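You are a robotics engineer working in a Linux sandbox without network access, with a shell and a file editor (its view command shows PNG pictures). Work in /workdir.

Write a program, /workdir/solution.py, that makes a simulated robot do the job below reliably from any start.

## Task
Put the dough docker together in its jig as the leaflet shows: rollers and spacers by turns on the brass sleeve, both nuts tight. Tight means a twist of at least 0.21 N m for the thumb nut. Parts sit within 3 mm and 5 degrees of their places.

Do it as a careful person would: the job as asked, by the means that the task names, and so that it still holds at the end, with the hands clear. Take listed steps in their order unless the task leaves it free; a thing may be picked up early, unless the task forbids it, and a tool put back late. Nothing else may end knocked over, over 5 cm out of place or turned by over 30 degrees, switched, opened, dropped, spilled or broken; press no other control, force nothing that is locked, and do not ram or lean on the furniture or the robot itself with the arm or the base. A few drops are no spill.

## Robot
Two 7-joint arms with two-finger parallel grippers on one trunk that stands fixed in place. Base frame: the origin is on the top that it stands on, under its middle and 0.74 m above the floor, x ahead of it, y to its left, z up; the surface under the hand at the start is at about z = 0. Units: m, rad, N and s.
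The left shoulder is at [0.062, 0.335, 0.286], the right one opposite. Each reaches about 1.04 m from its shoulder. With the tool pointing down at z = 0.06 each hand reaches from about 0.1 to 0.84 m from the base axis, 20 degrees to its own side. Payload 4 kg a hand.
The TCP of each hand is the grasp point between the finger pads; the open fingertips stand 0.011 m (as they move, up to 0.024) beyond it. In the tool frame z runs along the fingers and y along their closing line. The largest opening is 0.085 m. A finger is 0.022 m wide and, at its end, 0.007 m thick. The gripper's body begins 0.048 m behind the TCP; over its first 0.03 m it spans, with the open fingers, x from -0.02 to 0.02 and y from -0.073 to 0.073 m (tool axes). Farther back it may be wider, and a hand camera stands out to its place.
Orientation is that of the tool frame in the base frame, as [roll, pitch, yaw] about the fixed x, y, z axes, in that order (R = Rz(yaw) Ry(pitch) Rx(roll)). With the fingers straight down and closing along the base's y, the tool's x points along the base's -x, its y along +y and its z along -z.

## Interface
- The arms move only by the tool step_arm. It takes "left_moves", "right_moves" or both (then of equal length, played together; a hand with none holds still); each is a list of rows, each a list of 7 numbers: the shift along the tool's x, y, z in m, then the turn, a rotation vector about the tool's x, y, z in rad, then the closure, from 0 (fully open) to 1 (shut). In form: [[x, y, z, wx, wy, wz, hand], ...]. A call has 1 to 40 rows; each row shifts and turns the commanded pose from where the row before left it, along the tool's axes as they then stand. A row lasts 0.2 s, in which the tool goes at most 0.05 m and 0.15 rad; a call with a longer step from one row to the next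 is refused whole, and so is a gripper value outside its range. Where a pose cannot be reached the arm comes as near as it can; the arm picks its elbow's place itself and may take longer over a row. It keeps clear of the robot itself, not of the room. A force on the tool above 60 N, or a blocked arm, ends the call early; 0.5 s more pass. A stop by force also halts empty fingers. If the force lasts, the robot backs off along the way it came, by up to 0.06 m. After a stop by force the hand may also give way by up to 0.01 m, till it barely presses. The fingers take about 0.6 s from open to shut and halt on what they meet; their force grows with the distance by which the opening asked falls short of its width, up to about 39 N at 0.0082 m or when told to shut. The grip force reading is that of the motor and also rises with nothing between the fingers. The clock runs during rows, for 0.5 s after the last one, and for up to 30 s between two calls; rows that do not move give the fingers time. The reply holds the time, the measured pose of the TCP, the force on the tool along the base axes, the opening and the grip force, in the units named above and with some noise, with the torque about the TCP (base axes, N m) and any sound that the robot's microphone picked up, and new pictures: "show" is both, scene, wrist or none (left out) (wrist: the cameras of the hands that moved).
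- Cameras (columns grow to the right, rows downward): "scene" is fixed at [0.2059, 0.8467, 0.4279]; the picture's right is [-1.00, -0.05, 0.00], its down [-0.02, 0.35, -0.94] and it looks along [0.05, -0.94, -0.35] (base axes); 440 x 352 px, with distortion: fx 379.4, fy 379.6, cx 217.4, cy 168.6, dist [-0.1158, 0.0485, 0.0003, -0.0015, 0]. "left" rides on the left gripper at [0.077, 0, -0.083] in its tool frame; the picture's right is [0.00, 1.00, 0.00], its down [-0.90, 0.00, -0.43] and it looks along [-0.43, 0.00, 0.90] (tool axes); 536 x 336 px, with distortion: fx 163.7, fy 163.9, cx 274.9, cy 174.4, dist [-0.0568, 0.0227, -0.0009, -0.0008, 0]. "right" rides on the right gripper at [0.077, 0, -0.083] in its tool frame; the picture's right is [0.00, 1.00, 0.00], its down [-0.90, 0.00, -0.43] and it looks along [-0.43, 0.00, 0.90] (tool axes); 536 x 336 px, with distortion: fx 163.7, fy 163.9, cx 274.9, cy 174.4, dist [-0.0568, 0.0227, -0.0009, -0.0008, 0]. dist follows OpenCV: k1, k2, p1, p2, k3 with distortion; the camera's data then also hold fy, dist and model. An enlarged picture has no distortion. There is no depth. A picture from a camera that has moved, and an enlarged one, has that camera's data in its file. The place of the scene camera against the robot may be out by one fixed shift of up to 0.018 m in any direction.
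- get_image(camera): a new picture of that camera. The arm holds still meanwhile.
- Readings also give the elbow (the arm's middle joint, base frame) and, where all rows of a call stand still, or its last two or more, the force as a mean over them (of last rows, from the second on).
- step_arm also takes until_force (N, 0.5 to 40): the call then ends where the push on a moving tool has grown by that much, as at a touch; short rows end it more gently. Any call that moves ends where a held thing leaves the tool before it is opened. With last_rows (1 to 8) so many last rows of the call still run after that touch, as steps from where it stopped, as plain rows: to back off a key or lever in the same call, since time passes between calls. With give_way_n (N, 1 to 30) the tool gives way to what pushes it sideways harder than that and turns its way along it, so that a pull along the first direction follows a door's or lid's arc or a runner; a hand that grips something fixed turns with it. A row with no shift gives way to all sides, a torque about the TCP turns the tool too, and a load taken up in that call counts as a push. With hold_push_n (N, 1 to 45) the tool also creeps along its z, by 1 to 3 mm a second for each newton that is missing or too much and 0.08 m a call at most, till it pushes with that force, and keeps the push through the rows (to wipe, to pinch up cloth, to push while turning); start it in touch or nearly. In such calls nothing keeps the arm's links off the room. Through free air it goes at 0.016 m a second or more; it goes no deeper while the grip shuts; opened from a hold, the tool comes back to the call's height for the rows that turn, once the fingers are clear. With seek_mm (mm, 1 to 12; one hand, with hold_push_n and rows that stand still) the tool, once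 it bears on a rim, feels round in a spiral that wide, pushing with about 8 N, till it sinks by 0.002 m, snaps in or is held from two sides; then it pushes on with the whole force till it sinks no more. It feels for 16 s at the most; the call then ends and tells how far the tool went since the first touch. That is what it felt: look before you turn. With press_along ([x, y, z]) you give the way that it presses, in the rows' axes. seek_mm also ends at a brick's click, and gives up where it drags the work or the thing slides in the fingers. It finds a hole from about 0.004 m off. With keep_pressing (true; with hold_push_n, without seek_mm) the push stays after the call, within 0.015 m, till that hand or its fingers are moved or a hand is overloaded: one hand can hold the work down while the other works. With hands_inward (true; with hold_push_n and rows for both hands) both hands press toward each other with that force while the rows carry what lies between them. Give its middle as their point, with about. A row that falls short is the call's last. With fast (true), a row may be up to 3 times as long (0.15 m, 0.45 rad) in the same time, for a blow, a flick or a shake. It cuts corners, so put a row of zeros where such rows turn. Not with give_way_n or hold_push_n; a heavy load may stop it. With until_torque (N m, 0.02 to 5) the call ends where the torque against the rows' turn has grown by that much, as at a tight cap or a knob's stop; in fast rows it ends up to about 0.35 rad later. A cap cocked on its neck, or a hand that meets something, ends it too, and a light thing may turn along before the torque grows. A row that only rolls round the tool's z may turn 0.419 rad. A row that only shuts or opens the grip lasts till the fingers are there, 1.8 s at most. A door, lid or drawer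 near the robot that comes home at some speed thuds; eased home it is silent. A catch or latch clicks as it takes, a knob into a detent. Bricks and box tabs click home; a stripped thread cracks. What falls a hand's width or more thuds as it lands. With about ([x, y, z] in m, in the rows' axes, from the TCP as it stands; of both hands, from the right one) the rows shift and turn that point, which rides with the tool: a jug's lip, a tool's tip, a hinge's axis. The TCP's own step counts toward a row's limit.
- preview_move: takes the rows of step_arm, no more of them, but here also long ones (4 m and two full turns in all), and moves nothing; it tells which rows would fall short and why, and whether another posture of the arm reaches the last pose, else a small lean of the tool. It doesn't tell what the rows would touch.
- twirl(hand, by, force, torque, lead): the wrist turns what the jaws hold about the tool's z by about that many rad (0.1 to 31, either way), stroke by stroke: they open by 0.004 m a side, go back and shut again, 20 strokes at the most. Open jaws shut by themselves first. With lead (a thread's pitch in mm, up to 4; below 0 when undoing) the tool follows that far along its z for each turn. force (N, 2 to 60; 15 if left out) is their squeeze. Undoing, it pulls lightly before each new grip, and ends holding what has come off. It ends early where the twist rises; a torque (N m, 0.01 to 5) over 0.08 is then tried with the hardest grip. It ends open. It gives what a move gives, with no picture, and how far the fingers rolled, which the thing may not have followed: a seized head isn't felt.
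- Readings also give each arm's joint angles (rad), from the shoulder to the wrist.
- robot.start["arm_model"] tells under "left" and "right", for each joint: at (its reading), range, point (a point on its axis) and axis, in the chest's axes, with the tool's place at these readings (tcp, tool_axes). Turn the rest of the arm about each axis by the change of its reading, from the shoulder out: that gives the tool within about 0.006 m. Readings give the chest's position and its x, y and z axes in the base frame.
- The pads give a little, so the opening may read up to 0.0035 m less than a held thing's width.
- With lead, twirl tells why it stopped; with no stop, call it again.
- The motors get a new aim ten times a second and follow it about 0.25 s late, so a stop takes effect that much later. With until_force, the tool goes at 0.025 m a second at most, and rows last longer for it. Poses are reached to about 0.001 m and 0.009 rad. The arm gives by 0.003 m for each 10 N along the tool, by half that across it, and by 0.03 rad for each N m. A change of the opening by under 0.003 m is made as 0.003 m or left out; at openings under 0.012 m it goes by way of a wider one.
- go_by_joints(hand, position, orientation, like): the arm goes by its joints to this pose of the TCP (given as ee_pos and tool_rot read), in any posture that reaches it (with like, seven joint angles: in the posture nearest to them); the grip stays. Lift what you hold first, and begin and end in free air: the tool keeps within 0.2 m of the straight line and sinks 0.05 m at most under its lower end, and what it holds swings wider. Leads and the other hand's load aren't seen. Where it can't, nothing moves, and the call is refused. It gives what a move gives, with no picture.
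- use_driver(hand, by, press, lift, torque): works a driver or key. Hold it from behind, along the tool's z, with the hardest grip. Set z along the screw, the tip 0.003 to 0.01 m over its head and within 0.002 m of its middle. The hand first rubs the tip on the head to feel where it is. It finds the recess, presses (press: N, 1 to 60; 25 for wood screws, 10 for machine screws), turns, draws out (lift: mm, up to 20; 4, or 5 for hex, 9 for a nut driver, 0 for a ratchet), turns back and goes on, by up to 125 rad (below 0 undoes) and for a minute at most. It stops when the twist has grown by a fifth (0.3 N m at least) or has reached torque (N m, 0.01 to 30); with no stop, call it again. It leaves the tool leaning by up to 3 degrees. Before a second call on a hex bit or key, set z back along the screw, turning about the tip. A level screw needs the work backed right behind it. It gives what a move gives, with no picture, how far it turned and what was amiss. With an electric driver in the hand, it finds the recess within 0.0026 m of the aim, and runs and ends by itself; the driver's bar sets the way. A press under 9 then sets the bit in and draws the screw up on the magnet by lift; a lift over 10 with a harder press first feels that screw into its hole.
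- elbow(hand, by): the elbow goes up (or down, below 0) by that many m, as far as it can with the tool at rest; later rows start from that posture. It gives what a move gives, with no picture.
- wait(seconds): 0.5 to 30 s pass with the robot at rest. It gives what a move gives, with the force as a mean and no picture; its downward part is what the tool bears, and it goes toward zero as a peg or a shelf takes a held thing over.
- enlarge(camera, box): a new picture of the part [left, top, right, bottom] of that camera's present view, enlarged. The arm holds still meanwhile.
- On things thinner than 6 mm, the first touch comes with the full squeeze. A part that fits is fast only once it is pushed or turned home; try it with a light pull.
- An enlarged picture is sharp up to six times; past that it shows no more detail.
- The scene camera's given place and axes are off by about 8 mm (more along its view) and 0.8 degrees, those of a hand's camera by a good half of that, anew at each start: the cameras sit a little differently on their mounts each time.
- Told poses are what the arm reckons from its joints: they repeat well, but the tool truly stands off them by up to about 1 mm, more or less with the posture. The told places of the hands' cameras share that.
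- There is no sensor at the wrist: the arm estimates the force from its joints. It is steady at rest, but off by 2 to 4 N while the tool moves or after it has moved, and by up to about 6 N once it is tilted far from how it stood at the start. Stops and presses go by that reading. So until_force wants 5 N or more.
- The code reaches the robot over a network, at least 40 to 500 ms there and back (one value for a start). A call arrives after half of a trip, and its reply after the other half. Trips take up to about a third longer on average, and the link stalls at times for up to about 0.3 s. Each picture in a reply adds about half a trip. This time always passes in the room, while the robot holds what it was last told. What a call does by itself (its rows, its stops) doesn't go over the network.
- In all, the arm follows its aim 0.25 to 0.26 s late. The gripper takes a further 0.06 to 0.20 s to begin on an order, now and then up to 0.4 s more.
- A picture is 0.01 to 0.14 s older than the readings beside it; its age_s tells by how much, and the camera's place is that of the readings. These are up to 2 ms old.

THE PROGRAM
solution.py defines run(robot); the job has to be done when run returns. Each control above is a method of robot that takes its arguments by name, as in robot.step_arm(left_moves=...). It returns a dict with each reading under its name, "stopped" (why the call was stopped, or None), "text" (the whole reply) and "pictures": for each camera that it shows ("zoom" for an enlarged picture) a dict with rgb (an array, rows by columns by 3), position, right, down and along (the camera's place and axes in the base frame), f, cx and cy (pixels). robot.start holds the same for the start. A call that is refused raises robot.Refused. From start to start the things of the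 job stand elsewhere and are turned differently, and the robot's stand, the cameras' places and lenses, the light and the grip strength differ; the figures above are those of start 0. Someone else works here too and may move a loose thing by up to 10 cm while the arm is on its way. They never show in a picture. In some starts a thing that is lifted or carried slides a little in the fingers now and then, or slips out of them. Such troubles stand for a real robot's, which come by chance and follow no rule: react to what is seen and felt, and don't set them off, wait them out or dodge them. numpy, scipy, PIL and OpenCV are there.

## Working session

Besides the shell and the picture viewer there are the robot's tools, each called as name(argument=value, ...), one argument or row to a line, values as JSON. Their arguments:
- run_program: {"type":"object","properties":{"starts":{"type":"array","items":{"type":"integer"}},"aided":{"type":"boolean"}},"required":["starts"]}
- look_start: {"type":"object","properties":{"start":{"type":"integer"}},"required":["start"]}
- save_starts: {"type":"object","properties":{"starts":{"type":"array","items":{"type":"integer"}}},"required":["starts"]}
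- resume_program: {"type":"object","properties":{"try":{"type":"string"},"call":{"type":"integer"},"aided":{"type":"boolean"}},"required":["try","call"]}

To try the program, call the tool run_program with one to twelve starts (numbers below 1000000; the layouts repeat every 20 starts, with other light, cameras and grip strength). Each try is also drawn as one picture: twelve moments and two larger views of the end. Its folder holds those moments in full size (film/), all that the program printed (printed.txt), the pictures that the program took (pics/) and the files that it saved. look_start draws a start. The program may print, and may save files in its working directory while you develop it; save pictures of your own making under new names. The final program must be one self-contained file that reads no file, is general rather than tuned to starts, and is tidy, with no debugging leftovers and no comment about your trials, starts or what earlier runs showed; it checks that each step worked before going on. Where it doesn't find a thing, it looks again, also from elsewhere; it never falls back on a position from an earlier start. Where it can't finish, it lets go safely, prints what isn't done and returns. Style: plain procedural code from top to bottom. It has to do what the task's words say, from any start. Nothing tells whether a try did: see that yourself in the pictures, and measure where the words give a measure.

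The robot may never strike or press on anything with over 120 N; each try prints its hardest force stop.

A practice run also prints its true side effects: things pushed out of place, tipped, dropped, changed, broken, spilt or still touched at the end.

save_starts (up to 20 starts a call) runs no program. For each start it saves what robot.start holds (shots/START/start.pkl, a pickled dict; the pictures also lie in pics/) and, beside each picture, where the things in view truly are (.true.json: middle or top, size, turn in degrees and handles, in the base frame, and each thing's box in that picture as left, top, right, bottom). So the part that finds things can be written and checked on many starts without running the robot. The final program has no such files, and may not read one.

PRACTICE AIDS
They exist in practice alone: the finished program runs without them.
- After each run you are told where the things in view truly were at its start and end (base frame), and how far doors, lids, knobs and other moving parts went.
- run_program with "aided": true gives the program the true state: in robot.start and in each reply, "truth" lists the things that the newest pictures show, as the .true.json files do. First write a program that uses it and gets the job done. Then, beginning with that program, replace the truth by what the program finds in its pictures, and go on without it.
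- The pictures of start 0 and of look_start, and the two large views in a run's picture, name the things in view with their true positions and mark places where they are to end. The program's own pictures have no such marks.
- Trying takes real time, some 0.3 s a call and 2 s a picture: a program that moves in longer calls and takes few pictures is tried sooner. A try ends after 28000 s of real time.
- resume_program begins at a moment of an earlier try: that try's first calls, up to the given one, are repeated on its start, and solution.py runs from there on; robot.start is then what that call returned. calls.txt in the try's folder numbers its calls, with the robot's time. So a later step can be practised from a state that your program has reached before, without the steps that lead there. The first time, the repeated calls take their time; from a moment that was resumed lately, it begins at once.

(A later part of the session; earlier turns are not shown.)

```bash
cd /workdir && cat src/3_see.py src/4_find.py
```

```text
# ---------------------------------------------------------------- pictures

def camera_axes(picture):
    u, _, v = np.linalg.svd(np.c_[picture["right"], picture["down"], picture["along"]])
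    return u @ v


def camera_skew(hand, picture):
    """How far the told place of a camera lies from where the told pose of its tool puts it."""
    return picture["position"] - camera_axes(picture) @ S.mount[hand].T @ CAMERA_SEAT - tool(hand)[0]


def as_view(hand, picture):
    """A picture without distortion, with its camera and the pose of the tool that took it."""
    S.skew[hand] += 0.3 * (camera_skew(hand, picture) - S.skew[hand])
    p, R = picture["position"] - S.skew[hand], camera_axes(picture)
    tool_axes = R @ S.mount[hand].T
    return Record(hand=hand, p=p, R=R, f=picture["f"], c=np.array([picture["cx"], picture["cy"]]) - 0.5,
                  rgb=picture["rgb"], tone=np.log(picture["rgb"].astype(np.float32) + 25), tensors={},
                  tool=(p - tool_axes @ CAMERA_SEAT, tool_axes), holding=hand in S.held)


def look(hand, points=None, margin=0.03):
    """Takes a picture: all of the camera's view, or enlarged to hold the points and a margin round them."""
    lens = S.lenses[hand]
    size = np.array(lens["rgb"].shape[1::-1])
    box = np.r_[0, 0, size]
    if points is not None:
        p, R = tool(hand)
        around = np.reshape(points, (-1, 1, 3)) + margin * np.r_[np.eye(3), -np.eye(3)]
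        seen = ((around.reshape(-1, 3) - p) @ R - CAMERA_SEAT) @ S.mount[hand]
        flat = np.clip(seen[:, :2] / np.maximum(seen[:, 2:], 0.02), -1.6, 1.6)
        r2 = (flat ** 2).sum(1, keepdims=True)
        pixels = [lens["cx"], lens["cy"]] + lens["f"] * flat * (1 + lens["dist"][0] * r2 + lens["dist"][1] * r2 ** 2)
        half = size / 2 * np.clip((np.ptp(pixels, axis=0) / size).max(), 1 / 6, 1)
        middle = np.clip((pixels.min(0) + pixels.max(0)) / 2, half, size - half)
        box = np.r_[middle - half, middle + half]
    return as_view(hand, call("enlarge", camera=hand, box=np.round(box).astype(int).tolist())["pictures"]["zoom"])


def eye(view):
    """The camera's pose, corrected by what is known of how it sits on its mount."""
    error = S.mount_error[view.hand]
    return view.p + view.R @ error[:3], view.R @ rot(error[3:])


def project(view, points):
    p, R = eye(view)
    seen = (points - p) @ R
    return view.c + view.f * seen[..., :2] / np.maximum(seen[..., 2:], 1e-3)


def rays(view, pixels):
    flat = (np.asarray(pixels, float) - view.c) / view.f
    return unit(np.concatenate([flat, np.ones_like(flat[..., :1])], axis=-1)) @ eye(view)[1].T


def on_level(view, pixels, z):
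    """Where the pixels' rays meet the level z."""
    p, along = eye(view)[0], rays(view, pixels)
    return p + along * (z - p[2]) / np.minimum(along[..., 2:], -0.05)


def in_sight(view, pixels):
    """Which pixels lie in the picture and clear of the open gripper."""
    across, down = np.moveaxis((pixels - view.c) / view.f, -1, 0)
    behind_gripper = (down > 0.65) | ((down > 0.15) & (abs(across) > 0.3) & (abs(across) < 2.2 * down + 0.3))
    return ((pixels > 2) & (pixels < np.array(view.rgb.shape[1::-1]) - 3)).all(-1) & (view.holding | ~behind_gripper)


def sample(image, pixels):
    """The image's values at a rows-by-columns array of pixels."""
    return cv2.remap(image, pixels.astype(np.float32), None, cv2.INTER_LINEAR, borderMode=cv2.BORDER_REPLICATE)


# ---------------------------------------------------------------- outlines: rows of point and tangent

def arc(x, y, z, radius, first=0.0, last=2 * np.pi, count=32):
    a = first + (np.arange(count) + 0.5) / count * (last - first)
    return np.c_[x + radius * np.cos(a), y + radius * np.sin(a), np.full(count, z), -np.sin(a), np.cos(a), 0 * a]


def segment(a, b, count):
    a, b = np.array(a, float), np.array(b, float)
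    return np.c_[a + np.outer((np.arange(count) + 0.5) / count, b - a), np.tile(unit(b - a), (count, 1))]


def flanks(seen_from, x, radius, low, high, count):
    """The two sides of an upright cylinder."""
    towards = seen_from - x * X
    spread = np.arccos(min(1.0, radius / np.hypot(towards[0], towards[1])))
    feet = [x * X + radius * bearing(heading(towards) + side * spread) for side in (1, -1)]
    return [segment(foot + low * Z, foot + high * Z, count) for foot in feet] if spread > 0.3 else []


def hole(shape, x, end):
    """The bore's edge under its chamfer, and the chamfer's fainter rim, at one end of a part."""
    return [arc(x, 0, end * (shape.half - CHAMFER), shape.bore, count=24), arc(x, 0, end * shape.half, shape.bore + CHAMFER, count=8)]


def stadium(z):
    radius = SHAPES["plate"].radius
    return ([segment([-POST_X, s * radius, z], [POST_X, s * radius, z], 20) for s in (1, -1)]
            + [arc(s * POST_X, 0, z, radius, -s * np.pi / 2, (2 - s) * np.pi / 2, 12) for s in (1, -1)])


def jig_outline(seen_from):
    lines = stadium(FRAME_TOP - 0.0005)
    for s in (1, -1):
        z = 0.011 * (s * seen_from[:2] < [0.105, 0.045])
        lines += [segment([s * 0.105, -0.04, z[0]], [s * 0.105, 0.04, z[0]], 8),
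                  segment([-0.1, s * 0.045, z[1]], [0.1, s * 0.045, z[1]], 16),
                  arc(s * 0.094, 0.034, 0.013, 0.0047, count=12), arc(s * 0.094, -0.034, 0.013, 0.0047, count=12),
                  arc(s * POST_X, 0, POST_TOP, 0.003, count=12)]
        lines += flanks(seen_from, s * POST_X, POST_RADIUS, SLEEVE_TOP, POST_TOP - 0.001, 6)
    return lines


def round_outline(shape, seen_from):
    lines = flanks(seen_from, 0, shape.radius, -shape.half, shape.half, 24 if shape.half > 0.02 else 5)
    middle, spread = heading(seen_from), np.arccos(min(1.0, shape.radius / np.hypot(seen_from[0], seen_from[1])))
    for end in (1, -1):
        if end * seen_from[2] > shape.half + 0.15 * np.hypot(seen_from[0], seen_from[1]):
            lines += [arc(0, 0, end * shape.half, shape.radius)] + hole(shape, 0, end)
        elif spread > 0.3:
            lines.append(arc(0, 0, end * shape.half, shape.radius, middle - spread, middle + spread, 12))
    return lines


def outline(view, part):
    """The edges that a thing shows to the camera, in the base frame."""
    seen_from = part.R.T @ (eye(view)[0] - part.p)
    near = np.sign(seen_from[2])
    if part.kind == "jig":
        lines = jig_outline(seen_from)
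    elif part.kind == "post":
        lines = [arc(0, 0, 0, 0.003, count=24)] + flanks(seen_from, 0, POST_RADIUS, -0.011, -0.001, 10)
    elif part.kind == "plate":
        shape = SHAPES["plate"]
        lines = stadium(near * shape.half) + hole(shape, POST_X, near) + hole(shape, -POST_X, near)
    elif part.kind == "roller":
        shape = SHAPES["roller"]
        lines = [arc(0, 0, near * shape.half, shape.radius)] + hole(shape, 0, near)
        for R, s in product([rot(k * PIN_STEP * Z) for k in range(12)], (1, -1)):
            lines.append(segment(R @ [0.021, s * 0.003, 0], R @ [PIN_REACH, s * 0.0015, 0], 2))
    else:
        lines = round_outline(SHAPES[part.kind], seen_from)
    lines = np.vstack(lines)
    return part.p + lines[:, :3] @ part.R.T, lines[:, 3:] @ part.R.T


# ---------------------------------------------------------------- fitting outlines to pictures

def normals(view, points, tangents):
    along = project(view, points + 1e-4 * tangents) - project(view, points) + 1e-9
    return unit(along)[:, ::-1] * [-1, 1]


def pixels_per_metre(view, point):
    p, R = eye(view)
    return view.f / max((point - p) @ R[:, 2], 0.03)


def edge_directions(view, blur):
    """The doubled direction of the edge at each pixel, near unit length where the edge is clear."""
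    blur = max(0.8, round(blur * 2) / 2)
    if blur not in view.tensors:
        soft = cv2.GaussianBlur(view.tone, (0, 0), min(blur, 1.5))
        gx, gy = cv2.Sobel(soft, -1, 1, 0) / 8, cv2.Sobel(soft, -1, 0, 1) / 8
        tensor = np.dstack([(gx * gx - gy * gy).sum(2), (2 * gx * gy).sum(2), (gx * gx + gy * gy).sum(2)])
        view.tensors[blur] = cv2.GaussianBlur(tensor[..., :2] / (tensor[..., 2:] + 0.025 ** 2), (0, 0), blur * 0.7)
    return view.tensors[blur]


def agreement(view, part, shifts=np.zeros((1, 3)), blur=0.0):
    """How well the outline lies on edges, from about 0 to 1, for each shift of the thing."""
    points, tangents = outline(view, part)
    nx, ny = normals(view, points, tangents).T
    pixels = project(view, points + shifts[:, None])
    field = sample(edge_directions(view, blur * pixels_per_metre(view, part.p)), pixels)
    shown = in_sight(view, pixels)
    along = (field[..., 0] * (nx * nx - ny * ny) + field[..., 1] * 2 * nx * ny) * shown
    return along.sum(1) / np.maximum(shown.sum(1), 0.7 * len(points))


def search(view, part, step, reaches, turns=np.zeros((1, 3))):
    """Lays the thing where its outline agrees best, among turns and a grid of shifts."""
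    shifts = grid(step, *reaches)
    turned = [thing(part.kind, part.p, rot(turn) @ part.R) for turn in turns]
    scores = np.array([agreement(view, option, shifts, step / 2) for option in turned])
    best_turn, best_shift = np.unravel_index(scores.argmax(), scores.shape)
    part.p, part.R, part.score = part.p + shifts[best_shift], turned[best_turn].R, scores.max()


def edge_offsets(view, part, reach):
    """Outline points, how their pixels move with them, the pixel offsets to the nearest clear edges, and weights."""
    points, tangents = outline(view, part)
    pixels, across = project(view, points), normals(view, points, tangents)
    reach = max(2.0, reach * pixels_per_metre(view, part.p))
    steps = np.arange(-reach - 1, reach + 1.1, 0.5)
    soft = cv2.GaussianBlur(view.tone, (0, 0), 0.8)
    profile = sum(sample(soft, (pixels + side * across[:, ::-1] * [-1, 1])[:, None] + steps[:, None] * across[:, None])
                  for side in (-1.2, 0, 1.2)) / 3
    slope = np.linalg.norm(profile[:, 2:] - profile[:, :-2], axis=2)
    before, middle, after, steps = slope[:, :-2], slope[:, 1:-1], slope[:, 2:], steps[2:-2]
    merit = np.minimum(middle, 0.2) * (middle > before) * (middle >= after) * np.exp(-0.5 * (steps / reach) ** 2)
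    best = np.arange(len(points)), merit.argmax(1)
    offsets = steps[best[1]] + 0.25 * (before - after)[best] / np.minimum((before - 2 * middle + after)[best], -1e-6)
    weights = np.minimum(merit[best] / 0.06, 1) ** 2 * in_sight(view, pixels) / (1 + (2.5 * offsets / reach) ** 2)
    gains = np.stack([((project(view, points + 1e-5 * axis) - pixels) * across).sum(1) * 1e5 for axis in np.eye(3)], 1)
    return points, gains, offsets, weights


def fit(views, part, doubt, reaches=(0.002, 0.002, 0.0012, 0.0008, 0.0006, 0.0006), axes=np.eye(3), mount_doubt=None):
    """Refines a thing's pose on the edges in the views.

    doubt holds how far its shift and turn along the axes may be out; with mount_doubt the camera's
    seat on its mount is refined as well.
    """
    doubt = np.r_[doubt, np.full(6, 1e-9) if mount_doubt is None else mount_doubt]
    total = np.zeros(12)
    for reach in reaches:
        normal, pull = np.diag(1 / doubt ** 2), -total / doubt ** 2
        for view in views:
            points, gains, offsets, weights = edge_offsets(view, part, reach)
            p, R = eye(view)
            slopes = np.c_[gains @ axes, np.cross(points - part.p, gains) @ axes,
                           -gains @ R, -np.cross(points - p, gains) @ R]
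            normal += slopes.T @ (slopes * weights[:, None]) / 4
            pull += slopes.T @ (offsets * weights) / 4
        change = np.linalg.solve(normal, pull)
        total += change
        part.p, part.R = part.p + axes @ change[:3], rot(axes @ change[3:6]) @ part.R
        S.mount_error[views[0].hand] += change[6:]
    part.score = float(np.mean([agreement(view, part)[0] for view in views]))
# ---------------------------------------------------------------- recognising things

def colour_masks(view):
    """For each kind of thing, the pixels that have about its colour, judged against the wooden top's."""
    tone = cv2.GaussianBlur(np.log(view.rgb.astype(np.float32) + 8), (0, 0), 0.8)
    values = np.dstack([tone[..., 1], tone[..., 0] - tone[..., 1], tone[..., 2] - tone[..., 1]])
    woody = (values[..., 1] - values[..., 2] > 0.2) & (values[..., 1] > 0.03)
    if woody.mean() > 0.3 or view.hand not in S.wood:
        S.wood[view.hand] = np.median(values[woody], axis=0)
    light, red, blue = np.moveaxis(values - S.wood[view.hand], -1, 0)
    grey, brass = (abs(red + 0.22) < 0.14) & (abs(blue - 0.35) < 0.2), blue < -0.22
    masks = {"board": (red < -0.36) & (blue > 0.5), "jig": grey & (light < -0.1), "plate": grey & (light > -0.1),
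             "roller": grey & (light > 0.25), "spacer": (red < -0.42) & (blue < 0.3),
             "nut": brass | (light > 0.45) & (blue < 0.32), "grip": (light < -0.25) & (red > 0.03),
             "sleeve": brass | (light < -0.3) & (red > -0.35) & (blue < 0.3)}
    masks["wood"] = (abs(red) < 0.1) & (abs(blue) < 0.16) & (light > -0.45) & ~masks["grip"]
    masks["empty"] = masks["wood"] | masks["board"]
    return masks


def within(view, mask, points):
    """Which of the points show in the mask."""
    pixels = project(view, points)
    columns, rows = np.clip(np.round(pixels), 0, np.array(mask.shape[::-1]) - 1).astype(int).T
    return in_sight(view, pixels) & (mask[rows, columns] > 0)


def cover(view, part):
    """The mask of the pixels that a part takes up."""
    corners = np.round(np.clip(project(view, outline(view, part)[0]), -9999, 9999)).astype(np.int32)
    return cv2.fillConvexPoly(np.zeros(view.rgb.shape[:2], np.uint8), cv2.convexHull(corners), 1) > 0


def tint(view, mask, part):
    """The share of a part's pixels that lie in the mask."""
    covered = cover(view, part)
    return (mask & covered).sum() / max(covered.sum(), 1)


def patches(view, mask, least, most):
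    """The middle pixels of the mask's patches whose area on the top lies between these bounds."""
    found = []
    for contour in cv2.findContours(mask.astype(np.uint8), cv2.RETR_LIST, cv2.CHAIN_APPROX_NONE)[0]:
        if len(contour) > 12 and cv2.contourArea(contour, True) < 0:
            rim = cv2.convexHull(contour)[:, 0].astype(float)
            area = cv2.contourArea(on_level(view, rim, 0.005)[:, :2].astype(np.float32))
            if least < area < most and rays(view, rim)[:, 2].max() < -0.4:
                found.append(np.array(cv2.minAreaRect(contour)[0]))
    return found


def attitudes(kind):
    """The axes in which a thing may lie: those of it standing, and those of it leaning or fallen over."""
    period, count = {"jig": (np.pi, 36), "plate": (np.pi, 36), "roller": (PIN_STEP, 6)}.get(kind, (1.0, 1))
    standing = [rot(k * period / count * Z) for k in range(count)]
    if kind in TUBES:
        return standing, [rot(np.pi / 2 * bearing(angle)) for angle in np.arange(0, np.pi, np.pi / 24)]
    tilts = {"jig": (), "plate": (), "roller": (0.3,)}.get(kind, (0.4, 0.8, 1.2, np.pi / 2))
    return standing, [rot(tilt * bearing(angle)) @ R for tilt in tilts for angle in np.arange(12) * np.pi / 6 for R in standing[::2]]


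def resting_height(kind, R):
    """How high a part's middle is above what it rests on."""
    return underside(kind) * abs(R[2, 2]) + SHAPES[kind].radius * np.hypot(R[0, 2], R[1, 2])


def recognise(view, kind, pixel, span, step, height=None):
    """The thing of this kind that best explains the edges round a pixel, however it lies."""
    best = thing(kind, 0 * Z)
    for choices, handicap in zip(attitudes(kind), (0.0, 0.04)):
        support = PLATE_REST if kind == "plate" else BOARD_TOP / 2
        options = [thing(kind, on_level(view, pixel, support + resting_height(kind, R) if height is None else height), R)
                   for R in choices]
        for option in options:
            search(view, option, step, [span * X, span * Y])
        for option in sorted(options, key=lambda option: -option.score)[:3]:
            lean = 0.2 if handicap else 1e-6
            fit([view], option, [span, span, 0.006, lean, lean, 0.1], step * np.array([2, 1.5, 1, 0.7, 0.5]))
            if option.score > best.score + handicap:
                best = option
        if best.score > 0.75:
            break
    return best


def out_of_question(view, kind, pixel):
    """Whether a pixel shows the docker itself, a tall thing of the room or a place beyond all reach."""
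    ray = np.array([on_level(view, pixel, z) for z in np.arange(0.005, POST_TOP, 0.01)])
    for x in (0.0,) if kind == "plate" else (POST_X, -POST_X):
        if np.hypot(*(ray - on_jig(x, 0))[:, :2].T).min() < 0.022:
            return True
    beside = np.hypot(*(S.room[:, None, :2] - ray[2:, :2]).T).T
    return ((beside < 0.01) & (S.room[:, 2:3] > ray[2:, 2])).any() or all(
        apart(ray[0, :2], S.arms[hand].shoulder[:2]) > 0.95 for hand in S.calibrated)


def note_parts(view, kinds):
    """Brings the list of loose parts, and of bare spots, up to date with a picture."""
    masks = colour_masks(view)
    S.parts = [part for part in S.parts if not in_sight(view, project(view, outline(view, part)[0])).all()
               or tint(view, masks["empty"], part) < 0.85]
    for kind in kinds:
        for pixel in patches(view, masks[kind], *SHAPES[kind].patch):
            if out_of_question(view, kind, pixel):
                continue
            part = recognise(view, kind, pixel, 0.014 if kind in TUBES else 0.006, 0.002)
            if part.score > 0.52 and tint(view, masks[kind], part) > (0.22 if kind == "sleeve" else 0.38):
                rivals = [other for other in S.parts if apart(other.p[:2], part.p[:2]) < 0.02]
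                if not rivals:
                    S.parts.append(part)
                elif part.score > rivals[0].score:
                    vars(rivals[0]).update(vars(part))
    disc = np.vstack([arc(0, 0, 0, radius)[:, :3] for radius in (0.01, 0.025, 0.04)])
    for spot in at_height(np.round(eye(view)[0] / 0.05) * 0.05, 0) + grid(0.05, 0.25 * X, 0.25 * Y):
        if within(view, masks["wood"], spot + disc).all() and all(apart(spot, other) > 0.01 for other in S.bare):
            S.bare.append(spot)


def stereo_points(first, second):
    """The places of the pixels that match between two pictures taken side by side."""
    (p, R), baseline = eye(first), eye(second)[0] - eye(first)[0]
    right = unit(baseline)
    down = unit(np.cross(R[:, 2], right))
    axes = np.c_[right, down, np.cross(right, down)]
    flat = np.dstack(np.meshgrid(np.arange(-360, 260), np.arange(-170, 170))) / first.f
    along = np.dstack([flat, np.ones(flat.shape[:2])]) @ axes.T
    pixels = [project(view, eye(view)[0] + along) for view in (first, second)]
    matcher = cv2.StereoSGBM_create(0, 96, 7, P1=1200, P2=4700, disp12MaxDiff=1, uniquenessRatio=12,
                                    speckleWindowSize=80, speckleRange=1)
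    disparity = matcher.compute(sample(first.rgb, pixels[0]), sample(second.rgb, pixels[1])) / 16
    points = p + along * (first.f * np.linalg.norm(baseline) / np.maximum(disparity, 1))[..., None]
    return points[in_sight(first, pixels[0]) & in_sight(second, project(second, points)) & (disparity > 8)]


def map_room(pairs):
    """Columns for the tall things round the work, such as the leaflets."""
    points = np.vstack([stereo_points(*pair) for pair in pairs])
    points = points[(points[:, 2] > 0.04) & (points[:, 2] < 0.3)]
    for view in [view for pair in pairs for view in pair]:
        seen_through = cv2.erode(colour_masks(view)["empty"].astype(np.uint8), np.ones((5, 5)))
        points = points[~within(view, seen_through, points)]
    known = [*robot_columns()[:, :2], on_jig(POST_X, 0)[:2], on_jig(-POST_X, 0)[:2]]
    for place, radius in zip(known, [0.11] * (len(known) - 2) + [0.06] * 2):
        points = points[np.hypot(*(points[:, :2] - place).T) > radius]
    cells, index = np.unique(np.round(points[:, :2] / 0.015), axis=0, return_inverse=True)
    heights = [points[index.ravel() == k, 2] for k in range(len(cells))]
    S.room = np.array([[*(0.015 * cell), np.percentile(z, 90) + 0.01, 0.011] for cell, z in zip(cells, heights)
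                       if len(z) >= 8]).reshape(-1, 4)
    crowd = np.array([len(near) for near in cKDTree(S.room[:, :2]).query_ball_point(S.room[:, :2], 0.06)], int)
    S.room = S.room[crowd >= 14]
```

```bash
cd /workdir && cat src/5_plan.py src/6_look.py
```

```text
# ---------------------------------------------------------------- planning

def hand_hull(width):
    """Balls (x, y, z, radius) that cover the fingers, and balls that cover the rest of the hand."""
    tip, half = fingertip(width), width / 2
    fingers = [[x, s * (half + radius), tip - back, radius] for s in (1, -1) for x in (-0.0075, 0, 0.0075)
               for back, radius in ((0.0035, 0.0035), (0.012, 0.0045), (0.024, 0.006))]
    body = [[0, s * y, z, radius] for s in (1, -1) for y, z, radius in
            ((half + 0.012, tip - 0.043, 0.015), (0.04 + 0.3 * half, -0.052, 0.02), (0.045, -0.078, 0.024))]
    body += [[0, 0, -0.072, 0.024], [0, 0, -0.11, 0.042], [0, 0, -0.15, 0.045], [0, 0, -0.18, 0.065],
             [0, 0, -0.24, 0.05], [0, 0, -WRIST_TO_TCP, 0.055], [0.082, 0, -0.092, 0.028], [0.055, 0, -0.115, 0.028]]
    return np.array(fingers), np.array(body)


def gap(balls, pose, columns):
    """The least room between balls that ride with a pose and upright columns (x, y, top, radius)."""
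    centres = pose[0] + balls[:, :3] @ pose[1].T
    room = centres[:, 2] - balls[:, 3]
    if len(columns):
        beside = np.hypot(centres[:, :1] - columns[:, 0], centres[:, 1:2] - columns[:, 1]) - columns[:, 3]
        above = centres[:, 2:] - columns[:, 2]
        outside = np.hypot(np.maximum(beside, 0), np.maximum(above, 0)) + np.minimum(np.maximum(beside, above), 0)
        room = np.minimum(room, outside.min(1) - balls[:, 3])
    return room.min()


def robot_columns():
    """Columns for the arms' feet and the mast between them."""
    return np.array([[*S.arms[hand].shoulder[:2], 0.3, 0.05] for hand in HANDS] + [[-0.05, 0, 0.1, 0.055], [-0.05, 0, 0.8, 0.025]])


def tall_things(part=None, post=None):
    """Columns for all that stands in the way, but for the part to be taken or the post to be served."""
    columns = list(robot_columns())
    for x in (POST_X, -POST_X):
        if S.jig and x != post:
            columns.append([*on_jig(x, 0)[:2], POST_TOP + 0.003, 0.015])
            if x > 0 and S.stack_top > FRAME_TOP:
                columns.append([*on_jig(x, 0)[:2], S.stack_top, PIN_REACH])
    for other in S.parts:
        if other is not part and other.kind in TUBES and upright(other):
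            columns.append([*other.p[:2], other.p[2] + SHAPES[other.kind].half, SHAPES[other.kind].radius + 0.004])
    return np.vstack([columns, S.room])


def plan_way(hand, poses, width, columns, height=TRAVEL_HEIGHT, wrist_room=0.0):
    """A way from overhead through the poses, with the arm's postures and a cost; None if there is none."""
    columns = columns[np.hypot(*(columns[:, :2] - poses[0][0][:2]).T) < 0.45]
    top = overhead(hand, poses[0], height)
    for swivel in (0, 0.35, -0.35, 0.7, -0.7):
        bents = []
        for pose in poses[::-1] + [top]:
            bents.insert(0, posture(hand, pose, swivel))
            if bents[0] is None:
                break
        if bents[0] and abs(np.diff([bent.angles[4:] for bent in bents], axis=0)).max() < 1.3:
            break
    else:
        return None
    if abs(bents[-1].angles[6]) > S.arms[hand].limits[6, 1] - wrist_room:
        return None
    fingers, body = hand_hull(width)
    passed = poses + [(poses[0][0] + k * (top[0] - poses[0][0]), top[1]) for k in (0.25, 0.5, 1.0)]
    forearm = np.c_[np.linspace(bents[-1].wrist, bents[-1].elbow, 5), np.full(5, 0.05)]
    room = min([gap(body, pose, columns) for pose in passed] + [gap(forearm, (0 * Z, np.eye(3)), columns)])
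    if room < 0.003 or min(gap(fingers, pose, columns) for pose in passed) < -0.0005:
        return None
    cost = (abs(swivel) + 40 * max(0.0, 0.035 - room) + 0.25 * apart(bents[1].angles, joints(hand))
            + 20 * max(0.0, 0.28 - bents[-1].span, bents[-1].span - 0.70) + 2 * max(0.0, 0.45 - abs(bents[-1].angles[5]))
            + max(0.0, abs(bents[-1].angles[6]) - 2.4))
    return Record(hand=hand, top=top, poses=poses, angles=[bent.angles for bent in bents], cost=cost, width=width)


def was_refused(hand, R, refused):
    return any(way.hand == hand and np.linalg.norm(turn_between(way.top[1], R)) < 0.45 for way in refused)


def cheapest(ways):
    return min((way for way in ways if way), key=lambda way: way.cost, default=None)


def carrying(held, centre, yaw):
    """The tool's pose that stands the held part upright at this place."""
    R = rot(yaw * Z) @ held.R.T
    return centre - R @ held.p, R


def lowest_hold(held, step):
    """How low the part's middle can be brought on its post before the post's tip meets the palm."""
    return max(step.z, POST_TOP + 0.006 - (0.048 + held.p[2]))


def aside_pose(held, step, yaw):
    """The pose from which the camera sees both the held part and the post."""
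    p, R = carrying(held, on_jig(step.x, POST_TOP + 0.018 + underside(held.kind)), yaw)
    forward = unit(at_height(np.cross(R[:, 1], -Z), 0))
    return p - (0.032 * R[:, 1] if held.kind == "plate" else (0.018 + SHAPES[held.kind].width / 2) * forward), R


def plan_placing(hand, held, step, refused=()):
    """The best way to bring a held part onto its post."""
    period = {"plate": np.pi, "roller": PIN_STEP}.get(held.kind, np.pi / 8)
    columns, ways = tall_things(post=step.x), []
    for yaw in heading(S.jig.R[:, 0]) + step.turn + np.arange(0, 2 * np.pi - 0.01, period):
        poses = [aside_pose(held, step, yaw), carrying(held, on_jig(step.x, lowest_hold(held, step)), yaw)]
        if not was_refused(hand, poses[0][1], refused):
            way = plan_way(hand, poses, SHAPES[held.kind].width + 0.012, columns,
                           TRAVEL_HEIGHT + 0.04 * (held.kind in TUBES))
            if way:
                way.yaw = yaw
                ways.append(way)
    return cheapest(ways)


def plan_over_post(hand, x, heights, refused=(), wrist_room=0.0):
    """The best way for an empty hand to point straight down at a post, through these heights."""
    columns = tall_things(post=x)
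    turns = [rot(yaw * Z) @ DOWN for yaw in heading(-tool(hand)[1][:, 0]) + np.arange(0, 2 * np.pi, np.pi / 8)]
    return cheapest(plan_way(hand, [(on_jig(x, z), R) for z in heights], 0.05, columns, wrist_room=wrist_room)
                    for R in turns if not was_refused(hand, R, refused))


def plan_setting_down(hand, held, refused=()):
    """The best way to stand a held part on a bare spot of the top, from which it can be taken squarely."""
    columns, ways = tall_things(), []
    spots = [spot for spot in S.bare if apart(spot, S.jig.p) > 0.15 and all(apart(part.p[:2], spot[:2]) > 0.08 for part in S.parts)]
    for spot in sorted(spots, key=lambda spot: apart(spot, S.jig.p))[:30:2]:
        centre = spot + (underside(held.kind) + 0.0005) * Z
        square = cheapest(plan_way(hand, [(centre + 0.02 * Z, rot(yaw * Z) @ DOWN)], 0.045, columns) for yaw in (0, 2, 4))
        for yaw in np.arange(0, 2 * np.pi, np.pi / 4) if square else ():
            p, R = carrying(held, centre, yaw)
            way = not was_refused(hand, R, refused) and plan_way(hand, [(p + HOVER * Z, R), (p, R)], 0.045, columns)
            if way:
                way.cost += square.cost
                way.centre, way.yaw = centre, yaw
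                ways.append(way)
    return cheapest(ways)


def hold(kind, lean, depth, over):
    """The part's pose in the tool's axes for a grasp that leans by this angle about the closing line.

    The fingers' farthest corners are depth below the part's top, and over beyond its axis.
    """
    shape = SHAPES[kind]
    R = rot(-lean * Y) @ DOWN
    sideways = -R[:, 0] * (np.sign(lean) or 1.0)
    tip = (R[:, 2] * (shape.half - depth + HALF_PAD * abs(np.sin(lean)))
           + sideways * (over - HALF_PAD * abs(np.cos(lean))))
    return thing(kind, fingertip(shape.width) * Z - tip, R)


def holds(part):
    """The ways to hold a part, each with a cost, the squarest first."""
    shape = SHAPES[part.kind]
    if abs(part.R[2, 2]) > 0.5:
        leans = (0, 6, -6) if part.kind == "roller" else (0, 10, -10, 20, -20, 30, 40)
        depth = min(shape.depth, part.p[2] + shape.half - 0.0015) if upright(part) else shape.depth
        return [(0.05 * abs(lean) + 0.3 * (lean < 0), hold(part.kind, np.radians(lean), depth,
                 HALF_PAD + 0.009 * abs(np.sin(np.radians(lean))))) for lean in leans]
    depths = (0.035, 0.05, 0.06) if part.kind in TUBES else (shape.depth,)
    return [(0.03 * abs(lean + 50) + 10 * depth, hold(part.kind, np.radians(lean), depth, min(0.010, shape.radius - 0.0015)))
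            for lean in (-50, -40, -60, -30, -70) for depth in depths]


def stances(part):
    """The part's axes for each direction from which the fingers may close on it."""
    if part.kind == "plate":
        return [part.R @ rot(turn * Z) for turn in (0, np.pi)]
    if part.kind == "roller":
        return [part.R @ rot((k + 0.5) * PIN_STEP * Z) for k in range(12)]
    ends = (1, -1) if abs(part.R[2, 2]) <= 0.5 and part.kind != "nut" else (1,)
    axes = []
    for axis in [end * part.R[:, 2] for end in ends]:
        level = unit(np.cross(Z, axis) + 1e-9 * Y)
        axes += [np.c_[np.cross(level, axis), level, axis] @ rot(k * np.pi / 12 * Z) for k in range(24)]
    return axes


def plan_grasp(part, step, refused):
    """The best way to take a part, with a hand and a hold that can also bring it to its place."""
    columns, best = tall_things(part=part), None
    width = SHAPES[part.kind].width + 0.014
    for (extra, held), hand in product(holds(part), S.calibrated):
        extra += 0.8 * (hand != S.busy)
        if best and extra > best.cost:
            continue
        ways = []
        for axes in stances(part):
            R = axes @ held.R.T
            p = part.p - R @ held.p
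            if R[2, 2] < -0.4 and abs(R[2, 1]) < 0.45 and not was_refused(hand, R, refused):
                way = plan_way(hand, [(p + HOVER * Z, R), (p, R)], width, columns)
                if way:
                    way.cost += extra + 3 * abs(R[2, 1]) + 300 * max(0.0, 0.001 - gap(hand_hull(width)[0], (p, R), part.clutter))
                    way.held = thing(part.kind, held.p, held.R @ rot((part.kind == "roller") * PIN_STEP / 2 * Z))
                    ways.append(way)
        way = cheapest(ways)
        if way and (best is None or way.cost < best.cost) and plan_placing(hand, way.held, step):
            best = way
    return best
# ---------------------------------------------------------------- looking round

def go_above(point, forward, height):
    """Brings a camera high above a point, as near as an arm can; returns the way, or None.

    The way's second pose lies a little to the side, for a stereo picture.
    """
    columns, ways = tall_things(), []
    places = [point] + [point + reach * bearing(k * np.pi / 3) for reach in (0.1, 0.2) for k in range(6)]
    for hand, place, turn in product(S.calibrated or HANDS, places, np.arange(-np.pi, np.pi, np.pi / 4)):
        p, R = overhead(hand, (place, rot((heading(forward) + turn) * Z) @ DOWN), height)
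        inward = np.sign((0.4 - apart(p[:2], S.arms[hand].shoulder[:2])) * (p - S.arms[hand].shoulder) @ R[:, 1])
        way = plan_way(hand, [(p, R), (p + 0.05 * (inward or 1) * R[:, 1], R)], WIDEST, columns, height)
        if way:
            way.cost += abs(wrapped(turn, np.pi)) + 0.3 * abs(turn) + 15 * apart(p[:2], point[:2]) + (hand != S.busy)
            ways.append(way)
    for way in sorted(ways, key=lambda way: way.cost)[:16:3]:
        if go_high(way):
            open_wide(way.hand)
            return way
    return None


def open_wide(hand):
    if S.asked[hand] < WIDEST:
        set_fingers(hand, WIDEST)


def look_down(hand, point):
    """An enlarged picture of the top round a point."""
    return look(hand, at_height(point, 0), 0.17)


def find_jig():
    """Finds the jig, and by the blue board on its right which way round it stands."""
    for x, y in ((0.36, 0.1), (0.36, 0.45), (0.36, -0.3), (0.6, 0.0), (0.2, 0.0), (0.2, 0.7), (0.2, -0.7)):
        way = go_above(np.array([x, y, 0.0]), X, 0.40)
        if way is None:
            continue
        wide = look(way.hand)
        masks = colour_masks(wide)
        for pixel in patches(wide, masks["jig"], 0.012, 0.032) + patches(wide, masks["jig"] | masks["plate"], 0.012, 0.032):
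            middle = at_height(on_level(wide, pixel, 0.01), 0)
            view = look(way.hand, middle, 0.13)
            jig = recognise(view, "jig", project(view, middle), 0.018, 0.003, height=0.0)
            middle, yaw = on_level(view, project(view, jig.p), 0.0), heading(jig.R[:, 0])
            field = middle + grid(0.01, 0.12 * bearing(yaw), 0.12 * bearing(yaw + np.pi / 2))
            blue = [within(wide, masks["board"], field - 0.25 * bearing(yaw + turn)).sum() for turn in (0, np.pi)]
            if jig.score > 0.45 and max(blue) > 60 + 3 * min(blue):
                S.jig = thing("jig", middle, rot((yaw + np.pi * np.argmax(blue)) * Z))
                return
    raise Stuck("the jig and the parts board are not to be seen")


def vantages(along, across):
    """Points round the jig, in a winding order."""
    points = [S.jig.p + S.jig.R @ [x, y, 0] for k, x in enumerate(along) for y in across[::(-1) ** k]]
    return points if apart(points[0], tool(S.busy)[0]) < apart(points[-1], tool(S.busy)[0]) else points[::-1]


def survey():
    """Finds the jig, the tall things about it and the loose parts, and calibrates the cameras."""
    find_jig()
    tiles, pairs = [], []
    for point in vantages((0.3, 0.0, -0.3), (-0.13, 0.13)):
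        way = go_above(point, -S.jig.R[:, 1], 0.36)
        if way:
            tiles.append(look_down(way.hand, point))
            first = look(way.hand)
            if move(way.hand, way.poses[1:]):
                pairs.append((first, look(way.hand)))
    if not pairs:
        raise Stuck("the top cannot be looked over")
    map_room(pairs)
    for hand in sorted(HANDS, key=lambda hand: hand != S.busy):
        calibrate(hand, 0.0) or calibrate(hand, 0.4)
    if not S.calibrated:
        raise Stuck("neither hand camera could be calibrated on the jig")
    map_room(pairs)
    for view in tiles:
        note_parts(view, SHAPES)


def calibrate(hand, twist):
    """Looks at the jig from several sides, to learn where it is and how the camera sits on this hand."""
    columns, square, leaning = tall_things(), [], []
    for yaw in np.arange(0, 2 * np.pi, np.pi / 8):
        R = rot(yaw * Z) @ DOWN
        square.append(plan_way(hand, [(on_jig(0, 0.215) - 0.04 * R[:, 0], R)], WIDEST, columns))
        leaning.append(plan_way(hand, [(on_jig(0, 0.2) - 0.02 * R[:, 0], R @ rot(0.45 * Y))], WIDEST, columns))
    square, leaning = list(filter(None, square)), list(filter(None, leaning))
    if len(square) < 6 or not leaning:
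        return False
    middle = np.clip(np.median([way.angles[1][6] for way in square]), -1.0, 1.0) + twist
    picks, views = [(square, middle - 1.5), (square, middle), (leaning, middle), (square, middle + 1.5)], []
    for ways, angle in picks if joints(hand)[6] < middle else picks[::-1]:
        for way in sorted(ways, key=lambda way: abs(way.angles[1][6] - angle) + 0.3 * way.cost)[:3]:
            if go_high(way) and go_low(way):
                views.append(look(hand, [on_jig(x, z) for x in (-0.075, 0.075) for z in (0, 0.1)], 0.045))
                break
    return len(views) >= 3 and fit_mount(hand, views)


def fit_mount(hand, views):
    """Fits the jig's place and the camera's seat together; tells whether they explain the pictures."""
    S.mount_error[hand] = np.zeros(6)
    seen = [thing("jig", S.jig.p, S.jig.R) for _ in views]
    for view, jig in zip(views, seen):
        search(view, jig, 0.003, [0.03 * X, 0.03 * Y], np.outer([-0.06, -0.03, 0, 0.03, 0.06], Z))
    slopes = np.vstack([np.c_[np.eye(2), -view.R[:2, :2]] for view in views])
    guess = np.linalg.lstsq(slopes, np.concatenate([jig.p[:2] for jig in seen]), rcond=None)[0]
    S.mount_error[hand][:2] = guess[2:]
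    jig = thing("jig", at_height(guess, 0), max(seen, key=lambda jig: jig.score).R)
    fit(views, jig, [0.01, 0.01, 0.0003, 1e-6, 1e-6, 0.05], np.repeat([0.007, 0.005, 0.003, 0.002, 0.001], 4),
        mount_doubt=[0.005, 0.005, 0.012, 0.01, 0.01, 0.01])
    if jig.score > 0.6:
        S.jig = S.calibrated[hand] = jig
    return jig.score > 0.6


def find(kind):
    """A loose part of this kind; if none is known, it is sought where it went missing and then all round."""
    places = S.missed + vantages((0.2, -0.2), (-0.05, 0.2)) + vantages((0.45, 0.15, -0.15, -0.45), (-0.2, 0.05, 0.3))
    S.missed = []
    while all(part.kind != kind for part in S.parts):
        if not places:
            raise Stuck(f"no loose {kind} is to be seen within reach")
        point = places.pop(0)
        way = go_above(point, -S.jig.R[:, 1], TRAVEL_HEIGHT)
        if way:
            note_parts(look_down(way.hand, point), S.wanted)
    return min((part for part in S.parts if part.kind == kind), key=lambda part: (part.score < 0.68, apart(part.p, S.jig.p)))


def ends_of(part):
    reach = POST_X * part.R[:, 0] if part.kind == "plate" else SHAPES[part.kind].half * part.R[:, 2]
    return [part.p + reach, part.p - reach]


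def examine(hand, part):
    """Looks at a part from close by and from higher up; updates its pose and tells whether it is there."""
    near = look(hand, ends_of(part), 0.045)
    move(hand, [overhead(hand, S.aim[hand], S.aim[hand][0][2] + HOVER)])
    far = look(hand, ends_of(part), 0.06)
    seen = recognise(near, part.kind, project(near, part.p), 0.015, 0.0015)
    search(far, seen, 0.001, [0.025 * unit(seen.p - eye(near)[0])])
    fit([near, far], seen, [0.005, 0.005, 0.005, 0.1, 0.1, 0.1])
    if abs(seen.R[2, 2]) > np.cos(0.13):
        seen.R = swing(seen.R[:, 2], Z) @ seen.R
        fit([near, far], seen, [0.005, 0.005, 0.005, 1e-6, 1e-6, 0.1])
        rest = seen.p[2] - underside(seen.kind)
        support = min((0.0, BOARD_TOP, PLATE_REST), key=lambda level: abs(level - rest))
        if abs(support - rest) < 0.0025:
            seen.p = on_level(near, project(near, seen.p), support + underside(seen.kind))
            fit([near, far], seen, [0.002, 0.002, 1e-6, 1e-6, 1e-6, 0.05], (0.0008, 0.0006))
    masks = colour_masks(far)
    if seen.score < 0.42 or tint(far, masks["empty"], seen) > 0.7:
        return False
    around = at_height(seen.p, 0.004) + grid(0.004, 0.06 * X, 0.06 * Y)
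    strange = ~masks["empty"] & (cv2.dilate(cover(far, seen).astype(np.uint8), np.ones((13, 13))) == 0)
    strange = cv2.morphologyEx(strange.astype(np.uint8), cv2.MORPH_OPEN, np.ones((7, 7)))
    tops = np.where(within(far, strange, around), 0.02, np.where(within(far, masks["board"], around), BOARD_TOP, 0))
    seen.clutter = np.c_[around[:, :2], tops, np.full(len(tops), 0.002)][tops > 0]
    vars(part).update(vars(seen))
    return True


def in_base(held, pose):
    return thing(held.kind, pose[0] + pose[1] @ held.p, pose[1] @ held.R)


def measure_in_hand(hand):
    """Looks at the held part, which may have slid, and updates its pose in the fingers."""
    held = S.held[hand]
    view = look(hand, ends_of(in_base(held, tool(hand))), 0.012 + min(SHAPES[held.kind].width / 2, 0.022))
    p, R = view.tool
    stay, slid = in_base(held, view.tool), in_base(held, view.tool)
    search(view, stay, 0.0005, [0.002 * R[:, 0], 0.0015 * R[:, 1], 0.002 * R[:, 2]])
    fit([view], stay, [0.002, 0.001, 0.001, 0.004, 0.01, 0.01], axes=R)
    search(view, slid, 0.001, [0.012 * R[:, 0], 0.012 * R[:, 2]], np.outer(np.arange(-0.5, 0.51, 0.05), R[:, 1]))
    fit([view], slid, [0.004, 0.001, 0.004, 0.01, 0.1, 0.01], axes=R)
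    seen = slid if slid.score > stay.score + 0.06 else stay
    S.held[hand] = thing(held.kind, R.T @ (seen.p - p), R.T @ seen.R)
    S.held[hand].score = seen.score


def find_posts(hand, xs):
    """Looks at the tips of these posts and shifts the jig to where they are, for the frame has some play."""
    shifts = []
    for x in xs:
        post = thing("post", on_jig(x, POST_TOP))
        view = look(hand, post.p, 0.012)
        search(view, post, 0.0004, [0.003 * X, 0.003 * Y])
        fit([view], post, [0.001, 0.001, 1e-6, 1e-6, 1e-6, 1e-6], (0.0008, 0.0006, 0.0005))
        if post.score > 0.5:
            shifts.append(post.p - on_jig(x, POST_TOP))
    if shifts:
        S.jig.p = S.jig.p + at_height(np.mean(shifts, axis=0), 0)


def height_on_post(hand, step):
    """How far above its place the step's part is seen on its post; None if it is not seen there."""
    refused = []
    for _ in range(3):
        way = go(lambda others: plan_over_post(hand, step.x, [0.185], refused + others))
        if way is None:
            break
        part = thing(step.kind, on_jig(step.x, step.z), rot(step.turn * Z) @ S.jig.R)
        view = look(hand, ends_of(part) + [on_jig(step.x, POST_TOP)], 0.035)
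        rise_to = min(0.026, (POST_TOP + 0.008 - step.z) / 2 + 0.003)
        part.p = part.p + (rise_to - 0.006) * Z
        turns = np.outer(np.arange(-3, 3) * PIN_STEP / 6 if step.kind == "roller" else [0], Z)
        search(view, part, 0.0007, [0.0007 * X, 0.0007 * Y, rise_to * Z], turns)
        fit([view], part, [0.0005, 0.0005, 0.002, 1e-6, 1e-6, 0.03], (0.001, 0.0008, 0.0006))
        if part.score > 0.4:
            return part.p[2] - step.z
        refused.append(way)
    return None
```

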